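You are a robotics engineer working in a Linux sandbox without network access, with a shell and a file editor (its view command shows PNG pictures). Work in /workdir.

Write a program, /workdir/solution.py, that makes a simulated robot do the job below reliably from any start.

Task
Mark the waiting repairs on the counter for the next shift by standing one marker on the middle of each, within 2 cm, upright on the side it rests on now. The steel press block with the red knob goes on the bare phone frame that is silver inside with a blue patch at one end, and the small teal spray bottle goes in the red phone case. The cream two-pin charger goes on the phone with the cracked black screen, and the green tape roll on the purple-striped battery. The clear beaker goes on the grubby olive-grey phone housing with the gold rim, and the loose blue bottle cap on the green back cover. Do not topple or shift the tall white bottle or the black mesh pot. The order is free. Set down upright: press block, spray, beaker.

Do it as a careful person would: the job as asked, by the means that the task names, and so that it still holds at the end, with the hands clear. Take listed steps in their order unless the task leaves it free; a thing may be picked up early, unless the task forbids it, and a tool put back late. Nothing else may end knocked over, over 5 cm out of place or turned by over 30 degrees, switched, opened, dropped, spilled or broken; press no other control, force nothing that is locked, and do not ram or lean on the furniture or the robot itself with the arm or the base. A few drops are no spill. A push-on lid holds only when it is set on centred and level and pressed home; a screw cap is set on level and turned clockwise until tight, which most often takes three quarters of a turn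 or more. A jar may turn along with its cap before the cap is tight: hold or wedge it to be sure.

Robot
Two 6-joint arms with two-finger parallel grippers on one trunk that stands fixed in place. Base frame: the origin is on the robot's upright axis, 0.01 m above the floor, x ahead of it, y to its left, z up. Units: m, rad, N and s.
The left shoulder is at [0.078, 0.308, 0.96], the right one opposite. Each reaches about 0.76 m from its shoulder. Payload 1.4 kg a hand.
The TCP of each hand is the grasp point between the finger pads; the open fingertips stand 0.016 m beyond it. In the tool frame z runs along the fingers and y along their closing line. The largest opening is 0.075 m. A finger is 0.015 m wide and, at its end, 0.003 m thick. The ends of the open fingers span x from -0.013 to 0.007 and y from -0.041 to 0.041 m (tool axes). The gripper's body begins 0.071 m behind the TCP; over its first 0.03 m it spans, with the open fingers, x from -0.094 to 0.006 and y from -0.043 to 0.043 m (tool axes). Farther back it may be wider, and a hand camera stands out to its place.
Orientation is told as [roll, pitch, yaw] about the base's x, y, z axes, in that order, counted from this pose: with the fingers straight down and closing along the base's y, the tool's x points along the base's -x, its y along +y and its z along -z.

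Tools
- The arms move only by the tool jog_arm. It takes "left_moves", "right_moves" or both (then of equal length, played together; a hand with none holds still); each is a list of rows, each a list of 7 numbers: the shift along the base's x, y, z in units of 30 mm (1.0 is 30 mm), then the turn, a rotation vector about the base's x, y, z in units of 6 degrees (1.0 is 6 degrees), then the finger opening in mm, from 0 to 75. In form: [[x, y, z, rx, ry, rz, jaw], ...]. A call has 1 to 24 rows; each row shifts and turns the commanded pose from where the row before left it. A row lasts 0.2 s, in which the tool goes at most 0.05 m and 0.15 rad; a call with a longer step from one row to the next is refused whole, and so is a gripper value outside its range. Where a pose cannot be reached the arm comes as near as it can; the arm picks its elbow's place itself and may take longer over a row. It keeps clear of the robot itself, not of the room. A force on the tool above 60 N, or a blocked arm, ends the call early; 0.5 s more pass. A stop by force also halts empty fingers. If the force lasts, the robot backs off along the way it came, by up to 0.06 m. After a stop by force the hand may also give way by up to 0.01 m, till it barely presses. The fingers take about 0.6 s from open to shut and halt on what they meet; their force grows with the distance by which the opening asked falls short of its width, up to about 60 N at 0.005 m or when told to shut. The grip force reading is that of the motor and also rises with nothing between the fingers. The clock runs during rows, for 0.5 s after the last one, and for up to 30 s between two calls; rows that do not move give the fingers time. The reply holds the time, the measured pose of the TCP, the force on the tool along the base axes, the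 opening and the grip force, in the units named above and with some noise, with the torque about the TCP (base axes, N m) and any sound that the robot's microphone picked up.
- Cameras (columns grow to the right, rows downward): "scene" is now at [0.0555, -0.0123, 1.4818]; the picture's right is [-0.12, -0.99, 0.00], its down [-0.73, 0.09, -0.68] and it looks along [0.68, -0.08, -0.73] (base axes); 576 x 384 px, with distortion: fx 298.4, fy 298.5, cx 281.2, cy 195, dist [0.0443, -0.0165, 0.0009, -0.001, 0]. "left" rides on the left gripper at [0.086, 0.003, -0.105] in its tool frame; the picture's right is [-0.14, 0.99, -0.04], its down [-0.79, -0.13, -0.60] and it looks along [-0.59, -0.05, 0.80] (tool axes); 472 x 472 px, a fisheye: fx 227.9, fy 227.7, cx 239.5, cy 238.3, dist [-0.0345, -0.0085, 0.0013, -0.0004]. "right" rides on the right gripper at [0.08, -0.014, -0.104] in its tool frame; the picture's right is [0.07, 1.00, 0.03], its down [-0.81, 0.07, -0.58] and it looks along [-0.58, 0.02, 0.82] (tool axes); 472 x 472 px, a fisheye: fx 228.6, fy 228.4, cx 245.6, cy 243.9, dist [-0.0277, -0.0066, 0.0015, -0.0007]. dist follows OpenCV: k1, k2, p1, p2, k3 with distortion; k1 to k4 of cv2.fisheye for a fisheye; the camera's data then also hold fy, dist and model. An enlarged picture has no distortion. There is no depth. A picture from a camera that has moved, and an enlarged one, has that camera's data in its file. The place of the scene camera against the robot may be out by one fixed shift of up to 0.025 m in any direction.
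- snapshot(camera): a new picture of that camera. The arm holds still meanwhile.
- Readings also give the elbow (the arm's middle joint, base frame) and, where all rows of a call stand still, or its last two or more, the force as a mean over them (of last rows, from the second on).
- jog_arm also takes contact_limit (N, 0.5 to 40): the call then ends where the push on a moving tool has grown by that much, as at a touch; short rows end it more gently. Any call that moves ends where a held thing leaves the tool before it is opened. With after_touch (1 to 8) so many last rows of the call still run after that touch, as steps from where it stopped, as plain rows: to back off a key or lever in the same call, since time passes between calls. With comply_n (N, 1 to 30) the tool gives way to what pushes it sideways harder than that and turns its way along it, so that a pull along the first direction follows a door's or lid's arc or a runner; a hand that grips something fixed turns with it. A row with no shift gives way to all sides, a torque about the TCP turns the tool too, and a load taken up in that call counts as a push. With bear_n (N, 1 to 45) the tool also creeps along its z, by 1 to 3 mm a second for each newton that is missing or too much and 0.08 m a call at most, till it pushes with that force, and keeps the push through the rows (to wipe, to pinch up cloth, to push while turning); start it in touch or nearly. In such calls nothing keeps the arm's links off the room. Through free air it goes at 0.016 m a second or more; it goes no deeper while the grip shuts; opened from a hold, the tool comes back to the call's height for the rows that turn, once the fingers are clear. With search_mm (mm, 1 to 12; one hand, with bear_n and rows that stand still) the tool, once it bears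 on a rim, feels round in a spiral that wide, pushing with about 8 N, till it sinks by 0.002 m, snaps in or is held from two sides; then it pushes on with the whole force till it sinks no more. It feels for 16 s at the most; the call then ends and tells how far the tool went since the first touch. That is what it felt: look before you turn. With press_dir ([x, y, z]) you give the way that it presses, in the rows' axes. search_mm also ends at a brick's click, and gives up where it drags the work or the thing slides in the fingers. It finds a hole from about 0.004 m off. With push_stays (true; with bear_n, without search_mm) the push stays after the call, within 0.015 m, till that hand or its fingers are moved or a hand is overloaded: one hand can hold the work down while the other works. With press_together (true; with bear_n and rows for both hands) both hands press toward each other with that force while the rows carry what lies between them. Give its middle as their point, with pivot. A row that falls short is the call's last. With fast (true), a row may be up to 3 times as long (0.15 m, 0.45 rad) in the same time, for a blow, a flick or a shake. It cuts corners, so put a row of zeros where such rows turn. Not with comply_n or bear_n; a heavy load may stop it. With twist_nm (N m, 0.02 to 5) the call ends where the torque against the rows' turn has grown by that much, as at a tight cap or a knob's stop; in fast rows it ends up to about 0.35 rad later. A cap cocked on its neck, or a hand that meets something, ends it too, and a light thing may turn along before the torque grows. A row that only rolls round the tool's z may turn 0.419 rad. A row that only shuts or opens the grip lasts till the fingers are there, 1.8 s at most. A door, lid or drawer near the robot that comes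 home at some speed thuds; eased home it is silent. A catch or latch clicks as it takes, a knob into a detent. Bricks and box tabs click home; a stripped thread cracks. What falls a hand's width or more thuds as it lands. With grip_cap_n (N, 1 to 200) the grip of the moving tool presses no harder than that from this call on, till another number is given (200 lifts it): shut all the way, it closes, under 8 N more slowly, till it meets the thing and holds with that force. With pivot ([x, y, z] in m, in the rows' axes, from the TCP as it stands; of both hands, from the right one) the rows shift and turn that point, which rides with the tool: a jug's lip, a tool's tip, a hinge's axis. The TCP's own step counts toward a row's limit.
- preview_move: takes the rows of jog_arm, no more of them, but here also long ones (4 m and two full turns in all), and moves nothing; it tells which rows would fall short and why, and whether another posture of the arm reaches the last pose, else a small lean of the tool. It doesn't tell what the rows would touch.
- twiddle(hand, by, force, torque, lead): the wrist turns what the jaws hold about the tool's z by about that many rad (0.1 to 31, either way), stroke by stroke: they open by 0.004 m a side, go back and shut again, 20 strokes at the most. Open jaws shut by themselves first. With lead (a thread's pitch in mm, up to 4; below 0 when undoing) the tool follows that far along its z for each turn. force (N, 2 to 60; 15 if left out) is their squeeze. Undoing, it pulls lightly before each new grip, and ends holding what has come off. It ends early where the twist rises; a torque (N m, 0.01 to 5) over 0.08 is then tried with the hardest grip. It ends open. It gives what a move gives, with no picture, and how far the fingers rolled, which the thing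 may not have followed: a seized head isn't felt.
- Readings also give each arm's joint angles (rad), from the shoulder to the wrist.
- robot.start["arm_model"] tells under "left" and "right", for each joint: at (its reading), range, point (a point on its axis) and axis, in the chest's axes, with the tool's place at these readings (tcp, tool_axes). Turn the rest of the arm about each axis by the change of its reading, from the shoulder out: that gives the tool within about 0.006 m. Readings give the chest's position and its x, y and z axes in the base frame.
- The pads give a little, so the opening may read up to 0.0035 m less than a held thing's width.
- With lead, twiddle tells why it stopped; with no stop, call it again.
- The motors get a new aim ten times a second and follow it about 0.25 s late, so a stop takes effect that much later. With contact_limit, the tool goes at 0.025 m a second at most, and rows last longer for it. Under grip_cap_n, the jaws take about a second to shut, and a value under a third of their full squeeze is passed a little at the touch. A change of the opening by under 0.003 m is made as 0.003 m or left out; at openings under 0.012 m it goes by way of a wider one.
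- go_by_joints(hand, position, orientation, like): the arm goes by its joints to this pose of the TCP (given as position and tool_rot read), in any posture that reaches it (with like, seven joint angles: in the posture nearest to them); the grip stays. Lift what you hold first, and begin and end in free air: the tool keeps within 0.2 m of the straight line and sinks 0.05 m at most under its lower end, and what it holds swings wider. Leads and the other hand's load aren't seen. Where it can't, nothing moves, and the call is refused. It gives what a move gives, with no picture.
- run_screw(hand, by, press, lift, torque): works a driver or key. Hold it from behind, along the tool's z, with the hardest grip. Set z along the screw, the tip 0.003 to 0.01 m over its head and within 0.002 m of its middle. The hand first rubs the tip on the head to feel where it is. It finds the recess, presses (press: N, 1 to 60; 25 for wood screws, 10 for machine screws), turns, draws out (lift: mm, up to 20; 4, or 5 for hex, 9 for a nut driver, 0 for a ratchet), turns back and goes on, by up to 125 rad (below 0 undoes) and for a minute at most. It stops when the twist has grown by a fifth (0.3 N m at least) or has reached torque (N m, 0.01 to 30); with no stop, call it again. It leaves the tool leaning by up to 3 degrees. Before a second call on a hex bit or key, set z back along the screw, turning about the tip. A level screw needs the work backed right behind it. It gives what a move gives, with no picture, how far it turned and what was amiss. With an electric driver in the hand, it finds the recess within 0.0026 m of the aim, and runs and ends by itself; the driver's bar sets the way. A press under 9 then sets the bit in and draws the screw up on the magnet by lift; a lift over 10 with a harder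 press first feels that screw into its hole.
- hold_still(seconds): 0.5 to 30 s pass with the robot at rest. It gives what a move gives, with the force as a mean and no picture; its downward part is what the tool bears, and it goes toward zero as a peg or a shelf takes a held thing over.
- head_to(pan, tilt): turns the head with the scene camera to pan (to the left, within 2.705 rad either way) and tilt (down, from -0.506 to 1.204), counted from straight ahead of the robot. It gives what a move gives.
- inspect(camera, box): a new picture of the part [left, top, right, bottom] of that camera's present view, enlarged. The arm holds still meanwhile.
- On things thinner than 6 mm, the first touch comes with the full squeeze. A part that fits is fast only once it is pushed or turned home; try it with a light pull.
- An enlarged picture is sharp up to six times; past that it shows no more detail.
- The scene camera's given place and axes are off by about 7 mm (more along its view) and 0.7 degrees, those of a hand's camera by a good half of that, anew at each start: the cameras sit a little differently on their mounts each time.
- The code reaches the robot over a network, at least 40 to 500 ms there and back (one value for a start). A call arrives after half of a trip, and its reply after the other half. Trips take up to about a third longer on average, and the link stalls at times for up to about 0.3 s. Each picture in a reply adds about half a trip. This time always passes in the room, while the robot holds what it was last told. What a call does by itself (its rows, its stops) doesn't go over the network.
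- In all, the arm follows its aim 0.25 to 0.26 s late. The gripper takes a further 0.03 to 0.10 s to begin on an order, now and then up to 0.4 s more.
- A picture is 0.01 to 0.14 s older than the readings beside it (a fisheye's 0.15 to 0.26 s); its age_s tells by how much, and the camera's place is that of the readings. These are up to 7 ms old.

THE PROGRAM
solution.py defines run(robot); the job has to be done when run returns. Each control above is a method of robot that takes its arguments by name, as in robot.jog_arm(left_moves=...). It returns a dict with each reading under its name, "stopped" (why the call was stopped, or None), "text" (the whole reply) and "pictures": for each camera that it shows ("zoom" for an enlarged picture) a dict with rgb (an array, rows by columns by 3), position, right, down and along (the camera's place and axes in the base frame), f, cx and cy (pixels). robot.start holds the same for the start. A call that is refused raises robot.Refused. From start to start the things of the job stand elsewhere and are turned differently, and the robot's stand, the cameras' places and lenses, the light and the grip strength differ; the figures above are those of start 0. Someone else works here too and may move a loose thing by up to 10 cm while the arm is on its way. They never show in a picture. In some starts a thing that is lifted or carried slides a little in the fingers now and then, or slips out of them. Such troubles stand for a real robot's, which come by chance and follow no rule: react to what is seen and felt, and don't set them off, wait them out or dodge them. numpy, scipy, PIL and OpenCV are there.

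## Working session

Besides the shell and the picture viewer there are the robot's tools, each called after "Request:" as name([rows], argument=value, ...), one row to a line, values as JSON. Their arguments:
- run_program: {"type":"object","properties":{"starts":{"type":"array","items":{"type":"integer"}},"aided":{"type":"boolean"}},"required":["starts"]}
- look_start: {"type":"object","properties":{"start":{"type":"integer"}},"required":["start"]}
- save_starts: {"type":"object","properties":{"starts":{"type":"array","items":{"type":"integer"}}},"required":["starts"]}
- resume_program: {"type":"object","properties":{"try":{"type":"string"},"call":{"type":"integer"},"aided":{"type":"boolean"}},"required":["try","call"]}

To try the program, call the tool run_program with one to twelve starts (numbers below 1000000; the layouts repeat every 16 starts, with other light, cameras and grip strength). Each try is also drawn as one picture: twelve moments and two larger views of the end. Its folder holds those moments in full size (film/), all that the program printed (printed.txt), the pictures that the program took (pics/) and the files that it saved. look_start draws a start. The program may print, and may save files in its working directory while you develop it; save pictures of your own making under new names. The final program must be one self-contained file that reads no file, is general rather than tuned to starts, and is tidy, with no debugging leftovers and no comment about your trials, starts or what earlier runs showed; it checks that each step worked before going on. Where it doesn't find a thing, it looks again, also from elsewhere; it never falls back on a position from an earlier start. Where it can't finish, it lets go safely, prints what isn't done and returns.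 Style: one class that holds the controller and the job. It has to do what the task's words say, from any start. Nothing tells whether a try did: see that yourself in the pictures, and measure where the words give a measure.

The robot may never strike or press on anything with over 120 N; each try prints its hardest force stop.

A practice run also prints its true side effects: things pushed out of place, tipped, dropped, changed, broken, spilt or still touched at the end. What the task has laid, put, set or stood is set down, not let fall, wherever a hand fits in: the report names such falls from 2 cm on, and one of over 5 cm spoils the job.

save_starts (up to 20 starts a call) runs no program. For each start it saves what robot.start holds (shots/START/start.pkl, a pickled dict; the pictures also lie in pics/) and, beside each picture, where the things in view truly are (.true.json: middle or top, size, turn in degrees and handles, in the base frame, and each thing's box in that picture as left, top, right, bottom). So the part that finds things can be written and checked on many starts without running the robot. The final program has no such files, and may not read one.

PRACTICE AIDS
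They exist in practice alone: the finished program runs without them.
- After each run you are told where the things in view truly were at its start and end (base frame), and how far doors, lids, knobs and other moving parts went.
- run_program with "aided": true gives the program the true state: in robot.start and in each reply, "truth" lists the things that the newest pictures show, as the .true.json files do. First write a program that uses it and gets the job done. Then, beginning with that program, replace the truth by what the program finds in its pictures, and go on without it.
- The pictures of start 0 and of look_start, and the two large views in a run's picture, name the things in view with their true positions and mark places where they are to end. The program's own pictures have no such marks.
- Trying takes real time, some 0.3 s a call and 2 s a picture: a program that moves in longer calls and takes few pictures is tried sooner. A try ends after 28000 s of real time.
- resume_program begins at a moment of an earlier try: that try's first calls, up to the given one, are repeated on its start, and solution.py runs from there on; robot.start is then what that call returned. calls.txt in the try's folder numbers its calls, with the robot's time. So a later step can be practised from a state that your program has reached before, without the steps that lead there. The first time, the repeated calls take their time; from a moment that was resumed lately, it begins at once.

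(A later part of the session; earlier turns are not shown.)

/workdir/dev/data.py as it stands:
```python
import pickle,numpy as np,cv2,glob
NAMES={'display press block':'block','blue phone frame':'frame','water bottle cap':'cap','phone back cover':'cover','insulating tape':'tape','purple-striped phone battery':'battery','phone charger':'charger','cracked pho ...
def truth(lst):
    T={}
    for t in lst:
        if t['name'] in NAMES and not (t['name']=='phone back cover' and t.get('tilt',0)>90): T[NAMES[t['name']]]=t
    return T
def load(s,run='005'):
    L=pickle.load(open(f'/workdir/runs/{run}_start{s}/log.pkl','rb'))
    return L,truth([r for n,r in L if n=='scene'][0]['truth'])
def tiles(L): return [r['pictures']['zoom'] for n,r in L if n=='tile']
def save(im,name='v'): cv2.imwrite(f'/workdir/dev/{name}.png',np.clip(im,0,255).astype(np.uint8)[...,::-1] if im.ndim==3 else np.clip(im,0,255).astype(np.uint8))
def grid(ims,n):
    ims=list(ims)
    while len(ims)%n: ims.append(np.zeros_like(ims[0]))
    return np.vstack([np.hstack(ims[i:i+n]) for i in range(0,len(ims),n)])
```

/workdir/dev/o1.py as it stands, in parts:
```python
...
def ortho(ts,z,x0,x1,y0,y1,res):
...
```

View /workdir/dev/v.png

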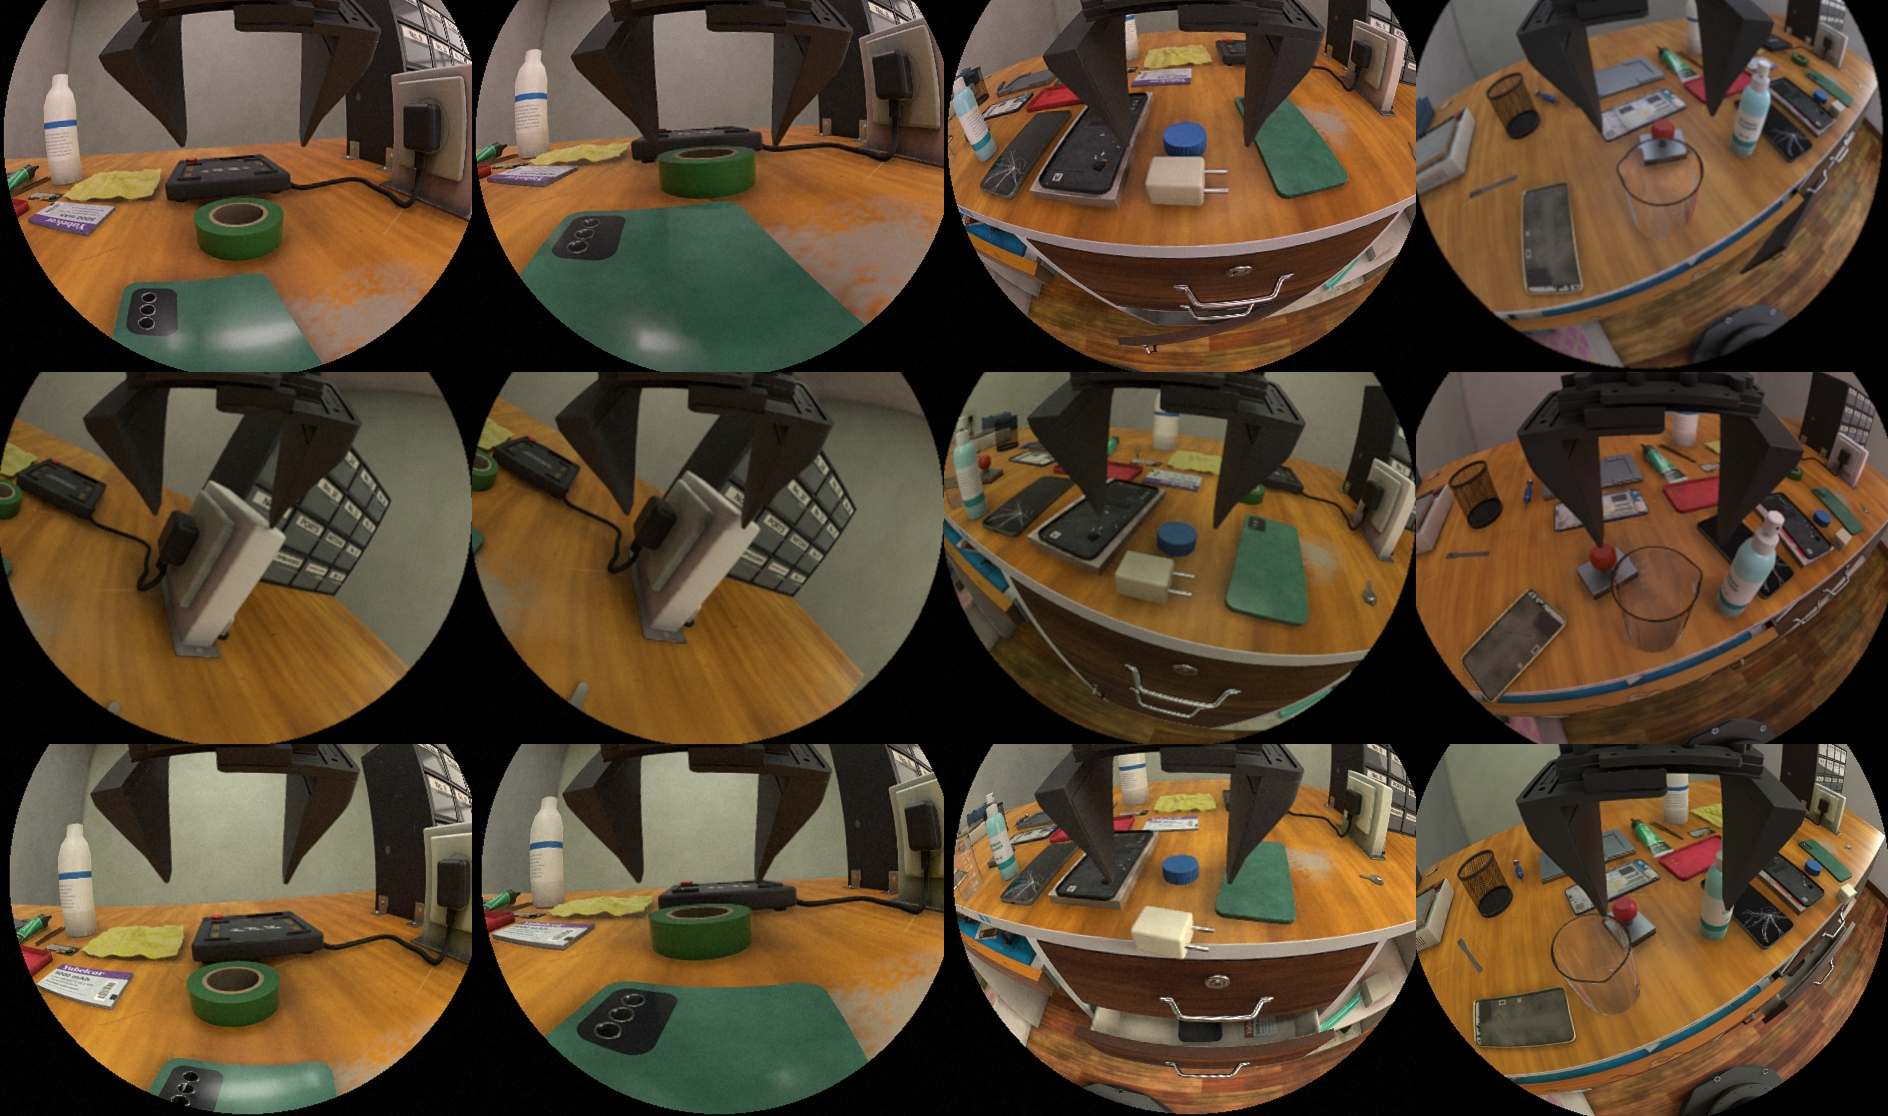

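```bash
cd /workdir && python3 -c "
import sys; sys.path.insert(0,'/workdir/dev')
from data import *
for s in range(12):
    L,T=load(s)
    for n,r in L:
        if r['stopped']: print(s,n,r['stopped'],r['right_position'],r['right_joint angles'],r['right_wrist_force'])
for s in (4,1):
  L,T=load(s)
  for n,r in L[20:29]:
    if 't' in r: print(n,r['t'],r['right_position'],r['right_tool_rot'],r['right_joint angles'],r['right_wrist_force'],repr(r['text'][:60]))
"
```

```text
4 go stopped (right hand): the arm was blocked (hand on something outside); the commanded pose is now the measured one [0.662, -0.4218, 0.913] [-0.035, 1.103, 0.0, 0.63, 0.712, 2.204, -0.103] [-8.1, -0.2, 0.5]
go 15.7 [0.6746, -0.4114, 0.9132] [-0.497, -0.677, 0.009] [-0.059, 1.155, 0.0, 0.478, 0.805, 2.025, -0.059] [-24.6, -16.9, 9.4] 't: 15.7\nleft_position: [0.1694, 0.5385, 1.0105]\nleft_tool_ro'
hold 16.8 [0.678, -0.4113, 0.9199] [-0.52, -0.698, 0.026] [-0.054, 1.141, 0.0, 0.496, 0.775, 2.039, -0.07] [-12.1, -16.9, 13.1] 't: 16.8\nleft_position: [0.1698, 0.5382, 1.0105]\nleft_tool_ro'
go 18.1 [0.662, -0.4218, 0.913] [-0.696, -0.634, 0.068] [-0.035, 1.103, 0.0, 0.63, 0.712, 2.204, -0.103] [-8.1, -0.2, 0.5] 't: 18.1\nleft_position: [0.1695, 0.5387, 1.0105]\nleft_tool_ro'
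hold 19.2 [0.6647, -0.4208, 0.9124] [-0.656, -0.653, 0.054] [-0.04, 1.098, 0.0, 0.634, 0.703, 2.168, -0.091] [3.7, 0.8, 3.0] 't: 19.2\nleft_position: [0.17, 0.5382, 1.0105]\nleft_tool_rot:'
go 20.4 [0.5184, -0.1617, 1.0051] [-0.002, -0.421, 0.295] [0.293, 0.644, 0.0, 0.881, 1.196, 1.573, 0.0] [-5.8, -2.2, -2.2] 't: 20.4\nleft_position: [0.1698, 0.5383, 1.0105]\nleft_tool_ro'
go 21.6 [0.519, -0.1632, 0.8768] [0.0, -0.417, 0.29] [0.29, 0.634, 0.0, 1.41, 0.681, 1.571, 0.0] [3.8, 0.7, 2.0] 't: 21.6\nleft_position: [0.17, 0.5382, 1.0105]\nleft_tool_rot:'
go 14.1 [0.7388, -0.3682, 0.9033] [0.007, -0.958, -0.105] [-0.101, 1.129, 0.0, 0.663, 0.391, 1.567, 0.002] [-14.8, 2.3, -0.5] 't: 14.1\nleft_position: [0.1695, 0.5385, 1.0099]\nleft_tool_ro'
hold 15.1 [0.7381, -0.3833, 0.9055] [0.005, -0.961, -0.126] [-0.122, 1.133, 0.0, 0.651, 0.396, 1.569, 0.002] [-1.4, 0.1, 1.1] 't: 15.1\nleft_position: [0.1699, 0.5383, 1.0099]\nleft_tool_ro'
go 16.1 [0.7386, -0.3841, 0.8613] [0.003, -0.964, -0.124] [-0.124, 1.152, 0.0, 0.789, 0.237, 1.569, 0.0] [3.0, -1.1, 1.9] 't: 16.1\nleft_position: [0.1699, 0.5383, 1.0099]\nleft_tool_ro'
hold 17.1 [0.7385, -0.3841, 0.861] [0.003, -0.964, -0.124] [-0.124, 1.154, 0.0, 0.789, 0.237, 1.569, 0.0] [1.7, -0.2, 0.8] 't: 17.1\nleft_position: [0.1699, 0.5383, 1.0099]\nleft_tool_ro'
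go 18.3 [0.5341, -0.2692, 1.0105] [0.002, -0.431, 0.058] [0.065, 0.618, 0.0, 0.906, 1.189, 1.573, 0.005] [-2.9, -0.1, 0.4] 't: 18.3\nleft_position: [0.1698, 0.5383, 1.0099]\nleft_tool_ro'
go 19.4 [0.5336, -0.2697, 0.8699] [0.0, -0.4, 0.061] [0.065, 0.639, 0.0, 1.428, 0.675, 1.573, 0.002] [6.0, 0.6, 1.2] 't: 19.4\nleft_position: [0.1699, 0.5383, 1.0099]\nleft_tool_ro'
```

```bash
cd /workdir && cat > solution.py <<'E'
import numpy as np, pickle
def run(robot):
    log=[]
    def show(n,r):
        log.append((n,r))
        print(n,r['t'],r['left_position'],r['left_tool_rot'],r['left_wrist_force'],(r['stopped'] or '')[:200])
        return r
    def go(p,o): return robot.go_by_joints(hand='left',position=p,orientation=o)
    go([0.64,0.47,1.0],[0,-1.2,0.28])
    go([0.64,0.47,0.89],[0,-1.2,0.28])
    show('hold',robot.hold_still(seconds=0.5))
    show('cam',robot.jog_arm(left_moves=[[0,0,-0.12,0,0,0,75]]*24,contact_limit=4))
    p=robot.snapshot(camera='left')['pictures']['left'];print(p['position'])
    show('up',robot.jog_arm(left_moves=[[0,0,0.5,0,0,0,75]]*6))
    go([0.54,0.45,0.92],[0,-0.4,0.3])
    for lim in (1,2,4):
        go([0.54,0.45,0.85],[0,-0.4,0.3])
        show('tip',robot.jog_arm(left_moves=[[0,0,-0.08,0,0,0,75]]*24,contact_limit=lim))
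    go([0.54,0.45,0.835],[0,-0.4,0.3])
    for i in range(10):
        show('st',robot.jog_arm(left_moves=[[0,0,-0.12,0,0,0,75]]))
    go([0.54,0.45,0.92],[0,-0.4,0.3])
    pickle.dump(log,open('log.pkl','wb'))
E
python3 -c "
import pickle,numpy as np
from scipy.spatial.transform import Rotation as Rot
np.set_printoptions(precision=3,suppress=True,linewidth=200)
A=[]
for s in range(20):
    d=pickle.load(open(f'shots/{s}/start.pkl','rb'))
    for h in ('left','right'):
        R=Rot.from_euler('xyz',d[h+'_tool_rot']).as_matrix()@np.diag([-1,1,-1]);p=d['pictures'][h]
        A.append(np.r_[R.T@(p['position']-d[h+'_position']),R.T@p['along'],p['f']])
A=np.array(A);print(A.min(0),A.max(0),A.mean(0),A.std(0),sep='\n')
"
```

```text
[  0.078  -0.015  -0.11   -0.665  -0.122   0.741 205.9  ]
[  0.087   0.014  -0.103  -0.535   0.128   0.84  238.9  ]
[  0.083  -0.     -0.107  -0.598  -0.004   0.798 226.32 ]
[0.003 0.009 0.002 0.04  0.066 0.031 7.879]
```

Request:
run_program(starts=[1], aided=true)

```text
start 1: the program ran to its end; ended at 22 s after 25 calls; force stops 0; side effects: none; picture: runs/006_start1/film.png
truly, at the start (base frame, m): display press block middle [0.616, 0.128, 0.825], turned -103.0 degrees; blue phone frame middle [0.709, 0.13, 0.803], turned 8.0 degrees; water bottle cap middle [0.587, -0.264, 0.808], turned -64.0 degrees; phone back cover middle [0.604, -0.365, 0.803], turned -82.0 degrees; insulating tape middle [0.737, -0.383, 0.809], turned 74.0 degrees; purple-striped phone battery middle [0.761, -0.215, 0.802], turned 0.0 degrees; phone charger middle [0.533, -0.27, 0.812], turned -91.0 degrees; cracked phone middle [0.579, -0.066, 0.804], turned -91.0 degrees; screen cleaner spray middle [0.567, 0.021, 0.861], turned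 31.0 degrees; phone case middle [0.722, -0.06, 0.805], turned 5.0 degrees; lab beaker middle [0.523, 0.172, 0.847], turned -115.0 degrees; old phone housing middle [0.541, 0.315, 0.803], turned -96.0 degrees; distilled water bottle middle [0.897, -0.107, 0.887], turned -47.0 degrees; pen pot middle [0.782, 0.349, 0.85], turned 153.0 degrees; square brass spacer middle [0.163, 0.587, 0.802], turned -7.0 degrees; display flex cable middle [0.234, 0.638, 0.8], turned -87.0 degrees
truly, at the end (base frame, m): display press block middle [0.616, 0.128, 0.825], turned -103.0 degrees; blue phone frame middle [0.709, 0.13, 0.803], turned 8.0 degrees; water bottle cap middle [0.587, -0.264, 0.808], turned -64.0 degrees; phone back cover middle [0.604, -0.365, 0.803], turned -82.0 degrees; purple-striped phone battery middle [0.761, -0.215, 0.802], turned 0.0 degrees; phone charger middle [0.533, -0.27, 0.812], turned -91.0 degrees; cracked phone middle [0.579, -0.066, 0.804], turned -91.0 degrees; screen cleaner spray middle [0.567, 0.021, 0.861], turned 31.0 degrees; phone case middle [0.722, -0.06, 0.805], turned 5.0 degrees; lab beaker middle [0.523, 0.172, 0.847], turned -115.0 degrees; old phone housing middle [0.541, 0.315, 0.803], turned -96.0 degrees; distilled water bottle middle [0.897, -0.107, 0.887], turned -47.0 degrees; pen pot middle [0.782, 0.349, 0.85], turned 153.0 degrees; steel pry spatula middle [0.652, 0.412, 0.8], turned 5.0 degrees; dusting brush middle [0.563, 0.398, 0.712], turned -167.0 degrees; phone case middle [0.57, 0.327, 0.71], turned -81.0 degrees
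hold 3.2 [0.6392, 0.4712, 0.8899] [0.014, -1.194, 0.269] [1.5, 0.5, -0.4] 
cam 4.4 [0.6396, 0.4704, 0.8882] [0.014, -1.194, 0.267] [-0.1, -0.3, -1.3] stopped in row 3 (left hand): the force on the tool changed by as much as was asked; the commanded pose now lies on the row's line, as far along as the tool got
[0.5092 0.4453 0.8483]
up 6.2 [0.6412, 0.4703, 0.9727] [0.014, -1.185, 0.267] [-1.2, 0.0, -2.4] 
tip 8.9 [0.5408, 0.4491, 0.8571] [0.002, -0.41, 0.295] [-4.0, -1.7, -0.7] stopped in row 1 (left hand): the force on the tool changed by as much as was asked; the commanded pose now lies on the row's line, as far along as the tool got
tip 10.8 [0.5405, 0.4493, 0.8565] [0.002, -0.405, 0.297] [2.1, 0.7, -0.1] stopped in row 3 (left hand): the force on the tool changed by as much as was asked; the commanded pose now lies on the row's line, as far along as the tool got
tip 12.3 [0.5399, 0.449, 0.8546] [0.002, -0.403, 0.295] [-1.3, -1.7, -1.1] stopped in row 1 (left hand): the force on the tool changed by as much as was asked; the commanded pose now lies on the row's line, as far along as the tool got
st 13.8 [0.5421, 0.4496, 0.8391] [0.001, -0.416, 0.295] [-0.5, -0.6, 1.9] 
st 14.6 [0.5408, 0.4494, 0.8345] [0.001, -0.414, 0.295] [0.0, 0.1, 1.2] 
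st 15.3 [0.5415, 0.4496, 0.8323] [0.002, -0.417, 0.296] [2.6, 0.4, 1.3] 
st 16.1 [0.5416, 0.4495, 0.8268] [0.002, -0.415, 0.295] [-1.3, 0.4, 1.4] 
st 16.8 [0.5407, 0.4495, 0.8233] [0.002, -0.415, 0.297] [-2.1, 0.3, 1.3] 
st 17.6 [0.5411, 0.4498, 0.8209] [0.002, -0.415, 0.297] [-0.6, -0.4, 2.7] 
st 18.3 [0.5412, 0.4497, 0.8197] [0.002, -0.417, 0.295] [-1.4, -0.2, 3.7] 
st 19.1 [0.5411, 0.4499, 0.8196] [0.002, -0.417, 0.297] [-1.4, -1.2, 3.4] 
st 19.8 [0.5412, 0.4498, 0.8193] [0.002, -0.417, 0.297] [0.5, -1.1, 5.7] 
st 20.6 [0.5414, 0.4501, 0.8191] [0.002, -0.417, 0.297] [-1.0, -1.4, 7.4]
```

```bash
cd /workdir && cat > solution.py <<'E'
import numpy as np, pickle
def run(robot):
    log=[]
    def show(n,r):
        log.append((n,r))
        print(r['left_position'][2],r['left_tool_rot'][1],r['left_wrist_force'][2],(r['stopped'] or '')[:200],end=' | ')
        return r
    def go(p,o): return robot.go_by_joints(hand='left',position=p,orientation=o)
    go([0.64,0.47,1.0],[0,-1.2,0.28])
    go([0.64,0.47,0.88],[0,-1.2,0.28])
    for i in range(14):
        r=show('st',robot.jog_arm(left_moves=[[0,0,-5/30,0,0,0,75]]))
        if r['left_wrist_force'][2]>7: break
    p=robot.snapshot(camera='left')['pictures']['left'];print(p['position'])
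    go([0.64,0.47,0.92],[0,-1.2,0.28])
E
```

```text
(no output)
```

Request:
run_program(starts=[1], aided=true)

```text
start 1: the program ran to its end; ended at 10 s after 13 calls; force stops 0; side effects: none; picture: runs/007_start1/film.png
truly, at the start (base frame, m): display press block middle [0.616, 0.128, 0.825], turned -103.0 degrees; blue phone frame middle [0.709, 0.13, 0.803], turned 8.0 degrees; water bottle cap middle [0.587, -0.264, 0.808], turned -64.0 degrees; phone back cover middle [0.604, -0.365, 0.803], turned -82.0 degrees; insulating tape middle [0.737, -0.383, 0.809], turned 74.0 degrees; purple-striped phone battery middle [0.761, -0.215, 0.802], turned 0.0 degrees; phone charger middle [0.533, -0.27, 0.812], turned -91.0 degrees; cracked phone middle [0.579, -0.066, 0.804], turned -91.0 degrees; screen cleaner spray middle [0.567, 0.021, 0.861], turned 31.0 degrees; phone case middle [0.722, -0.06, 0.805], turned 5.0 degrees; lab beaker middle [0.523, 0.172, 0.847], turned -115.0 degrees; old phone housing middle [0.541, 0.315, 0.803], turned -96.0 degrees; distilled water bottle middle [0.897, -0.107, 0.887], turned -47.0 degrees; pen pot middle [0.782, 0.349, 0.85], turned 153.0 degrees; square brass spacer middle [0.163, 0.587, 0.802], turned -7.0 degrees; display flex cable middle [0.234, 0.638, 0.8], turned -87.0 degrees
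truly, at the end (base frame, m): display press block middle [0.616, 0.128, 0.825], turned -103.0 degrees; blue phone frame middle [0.709, 0.13, 0.803], turned 8.0 degrees; water bottle cap middle [0.587, -0.264, 0.808], turned -64.0 degrees; phone back cover middle [0.604, -0.365, 0.803], turned -82.0 degrees; purple-striped phone battery middle [0.761, -0.215, 0.802], turned 0.0 degrees; phone charger middle [0.533, -0.27, 0.812], turned -91.0 degrees; cracked phone middle [0.579, -0.066, 0.804], turned -91.0 degrees; screen cleaner spray middle [0.567, 0.021, 0.861], turned 31.0 degrees; phone case middle [0.722, -0.06, 0.805], turned 5.0 degrees; lab beaker middle [0.523, 0.172, 0.847], turned -115.0 degrees; old phone housing middle [0.541, 0.315, 0.803], turned -96.0 degrees; distilled water bottle middle [0.897, -0.107, 0.887], turned -47.0 degrees; pen pot middle [0.782, 0.349, 0.85], turned 153.0 degrees; steel pry spatula middle [0.652, 0.412, 0.8], turned 5.0 degrees; screen heat plate middle [0.779, 0.595, 0.834], turned 93.0 degrees; dusting brush middle [0.563, 0.398, 0.712], turned -167.0 degrees
0.8821 -1.21 1.5  | 0.8739 -1.203 2.0  | 0.8718 -1.208 2.5  | 0.8683 -1.211 1.8  | 0.8623 -1.209 1.8  | 0.8561 -1.206 1.7  | 0.8557 -1.216 3.4  | 0.8552 -1.217 5.8  | 0.8547 -1.217 9.0  | [0.5126 0.4468 0.8115]
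```

```bash
cd /workdir
cat > dev/o3.py <<'E'
import sys; sys.path.insert(0,'/workdir/dev')
from data import *
from o1 import ortho
import collections
np.set_printoptions(precision=2,suppress=True,linewidth=220)
S=collections.defaultdict(list);ims=[]
for s in range(12):
    L,T=load(s);z=T['case']['foot_top_z'][0];ts=tiles(L);C=ts[0]['position']
    o=ortho(ts,z,0.3,1.0,-0.6,0.7,0.001)
    def px(p): 
        q=C[:2]+(np.array(p[:2])-C[:2])*(C[2]-z)/(C[2]-p[2]); return np.array([0.7-q[1],1.0-q[0]])*1e3
    f=cv2.GaussianBlur(o,(0,0),1.5).astype(float)+4
    m=((f[...,0]>2.3*f[...,1])&(f[...,2]>0.75*f[...,1])).astype(np.uint8)
    n,lab,st,ce=cv2.connectedComponentsWithStats(m);k=1+st[1:,4].argmax();off=ce[k]-px(T['case']['centre'])
    def col(p,r=4):
        u,v=np.round(px(p)+off).astype(int);return np.median(f[v-r:v+r+1,u-r:u+r+1].reshape(-1,3),0)
    c=lambda n:np.array(T[n]['centre'])
    wood=np.median(f[200:500,150:1100].reshape(-1,3),0)
    for n,v in dict(wood=wood,case=col(c('case')),cover=col(c('cover')+[.03,0,0]),tape=col(c('tape')+[-.025,0,.009]),cap=col(c('cap')+[0,0,.008]),charger=col(c('charger')+[0,.008,.012]),spray=col(c('spray')+[-.018,0,.02]),housing=col(c('housing'),20),battery=col(c('battery'),12),frame=col(c('frame'),25),knob=col(c('block')+[0,0,.012]),bottle=col(c('bottle')+[-.03,0,.04])).items(): S[n].append(v)
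    if s in (4,9,10):
        for n,dz in (('block',0),('beaker',0),('spray',0.01),('charger',0)):
            u,v=px(c(n)+[0,0,dz])+off;x=1-u*0-v/1e3;y=0.7-u/1e3;w=0.05 if n in('block','charger') else 0.09
            ims.append(ortho(ts,z,x-w+1e-7,x+w,y-w+1e-7,y+w,w/150))
for n,v in S.items():
    v=np.array(v);w=np.array(S['wood']);l=np.log(v)
    print(n.ljust(8),'R/G',l[:,0]-l[:,1],'\n         B/G',l[:,2]-l[:,1],'\n         Y  ',v.mean(1)/(w.mean(1) if n!='wood' else 100))
save(grid(ims,6))
E
python3 dev/o3.py
```

```text
wood     R/G [0.38 0.36 0.36 0.39 0.41 0.42 0.52 0.33 0.33 0.29 0.42 0.38] 
         B/G [-0.46 -0.52 -0.66 -0.7  -0.64 -0.49 -0.58 -0.45 -0.69 -0.57 -0.47 -0.43] 
         Y   [1.29 1.07 1.06 0.96 0.98 1.13 1.26 0.95 0.93 1.16 1.19 1.15]
case     R/G [0.94 1.07 1.02 1.16 1.01 1.04 1.2  1.01 0.97 0.94 1.06 0.95] 
         B/G [ 0.16  0.19  0.12  0.08  0.15 -0.05  0.19  0.05  0.06  0.11  0.28 -0.01] 
         Y   [0.89 1.01 0.98 0.92 1.   0.9  0.97 0.96 1.05 0.99 0.96 0.92]
cover    R/G [-0.41 -0.45 -0.32 -0.4  -0.41 -0.23 -0.23 -0.29 -0.4  -0.44 -0.25 -0.39] 
         B/G [-0.1  -0.26 -0.14 -0.15 -0.23 -0.06 -0.16 -0.11 -0.24 -0.33 -0.15 -0.22] 
         Y   [0.84 0.85 1.01 0.86 0.95 1.1  0.97 1.02 0.87 0.9  0.93 0.79]
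tape     R/G [-0.54 -0.51 -0.49 -0.5  -0.47 -0.44 -0.44 -0.57 -0.49 -0.45 -0.37 -0.44] 
         B/G [-0.44 -0.58 -0.45 -0.52 -0.56 -0.33 -0.54 -0.44 -0.53 -0.56 -0.47 -0.41] 
         Y   [0.67 0.72 0.84 0.68 0.73 0.74 0.67 0.77 0.71 0.77 0.69 0.67]
cap      R/G [-0.47 -0.51 -0.42 -0.5  -0.54 -0.34 -0.38 -0.47 -0.52 -0.5  -0.34 -0.41] 
         B/G [0.46 0.38 0.46 0.47 0.31 0.42 0.41 0.42 0.3  0.23 0.36 0.39] 
         Y   [1.1  1.16 1.15 1.14 1.12 1.14 1.1  1.13 1.07 1.13 1.07 1.11]
charger  R/G [0.04 0.01 0.02 0.03 0.02 0.08 0.14 0.01 0.03 0.   0.11 0.05] 
         B/G [ 0.   -0.14 -0.11 -0.11 -0.14 -0.03 -0.11 -0.06 -0.19 -0.17 -0.05 -0.06] 
         Y   [1.75 1.72 1.88 1.75 1.71 1.93 1.77 1.88 2.04 1.83 1.8  1.78]
spray    R/G [-0.26 -0.26 -0.15 -0.29 -0.29 -0.24 -0.17 -0.31 -0.27 -0.27 -0.02 -0.21] 
         B/G [ 0.07 -0.03 -0.01  0.05 -0.07  0.06 -0.02  0.04 -0.1  -0.06  0.01  0.04] 
         Y   [1.2  1.56 1.53 1.47 1.43 1.4  1.44 1.36 1.41 1.42 1.37 1.4 ]
housing  R/G [0.06 0.06 0.06 0.07 0.05 0.09 0.15 0.01 0.05 0.07 0.14 0.09] 
         B/G [-0.05 -0.17 -0.17 -0.14 -0.2  -0.07 -0.19 -0.12 -0.24 -0.21 -0.08 -0.12] 
         Y   [0.76 0.79 0.88 0.85 0.81 0.81 0.72 0.79 0.78 0.78 0.75 0.75]
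battery  R/G [-0.02 -0.04 -0.03 -0.03 -0.04  0.02  0.07 -0.06 -0.04 -0.04  0.03  0.01] 
         B/G [ 0.1  -0.01  0.02  0.03 -0.01  0.09  0.02  0.05 -0.07 -0.07  0.03  0.04] 
         Y   [1.52 1.64 1.71 1.63 1.62 1.68 1.52 1.74 1.73 1.79 1.47 1.7 ]
frame    R/G [ 0.02  0.    0.    0.02  0.    0.06  0.11 -0.02 -0.01  0.01  0.08  0.05] 
         B/G [ 0.05 -0.09 -0.07 -0.04 -0.1   0.01 -0.06 -0.02 -0.15 -0.14 -0.05 -0.03] 
         Y   [1.55 1.66 1.68 1.65 1.63 1.55 1.49 1.48 1.55 1.46 1.52 1.58]
knob     R/G [0.95 1.01 1.11 1.13 0.95 1.01 1.1  0.92 0.95 0.95 1.12 1.  ] 
         B/G [ 0.03 -0.04 -0.32 -0.3  -0.19 -0.38 -0.2   0.   -0.03 -0.17  0.   -0.25] 
         Y   [0.91 0.83 0.76 0.77 0.78 0.78 0.77 0.84 1.05 0.91 0.8  0.75]
bottle   R/G [ 0.03  0.49   nan   nan  0.11  0.07  0.6   0.01  0.04 -0.    0.08  0.05] 
         B/G [ 0.03 -0.3    nan   nan -0.12  0.03 -0.34 -0.01 -0.15 -0.1  -0.02  0.01] 
         Y   [1.58 0.28  nan  nan 0.55 1.76 0.33 1.53 1.62 1.76 1.7  1.72]
numpy/_core/fromnumeric.py:3860: RuntimeWarning: Mean of empty slice.
  return _methods._mean(a, axis=axis, dtype=dtype,
numpy/_core/_methods.py:136: RuntimeWarning: invalid value encountered in divide
  ret = um.true_divide(
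```

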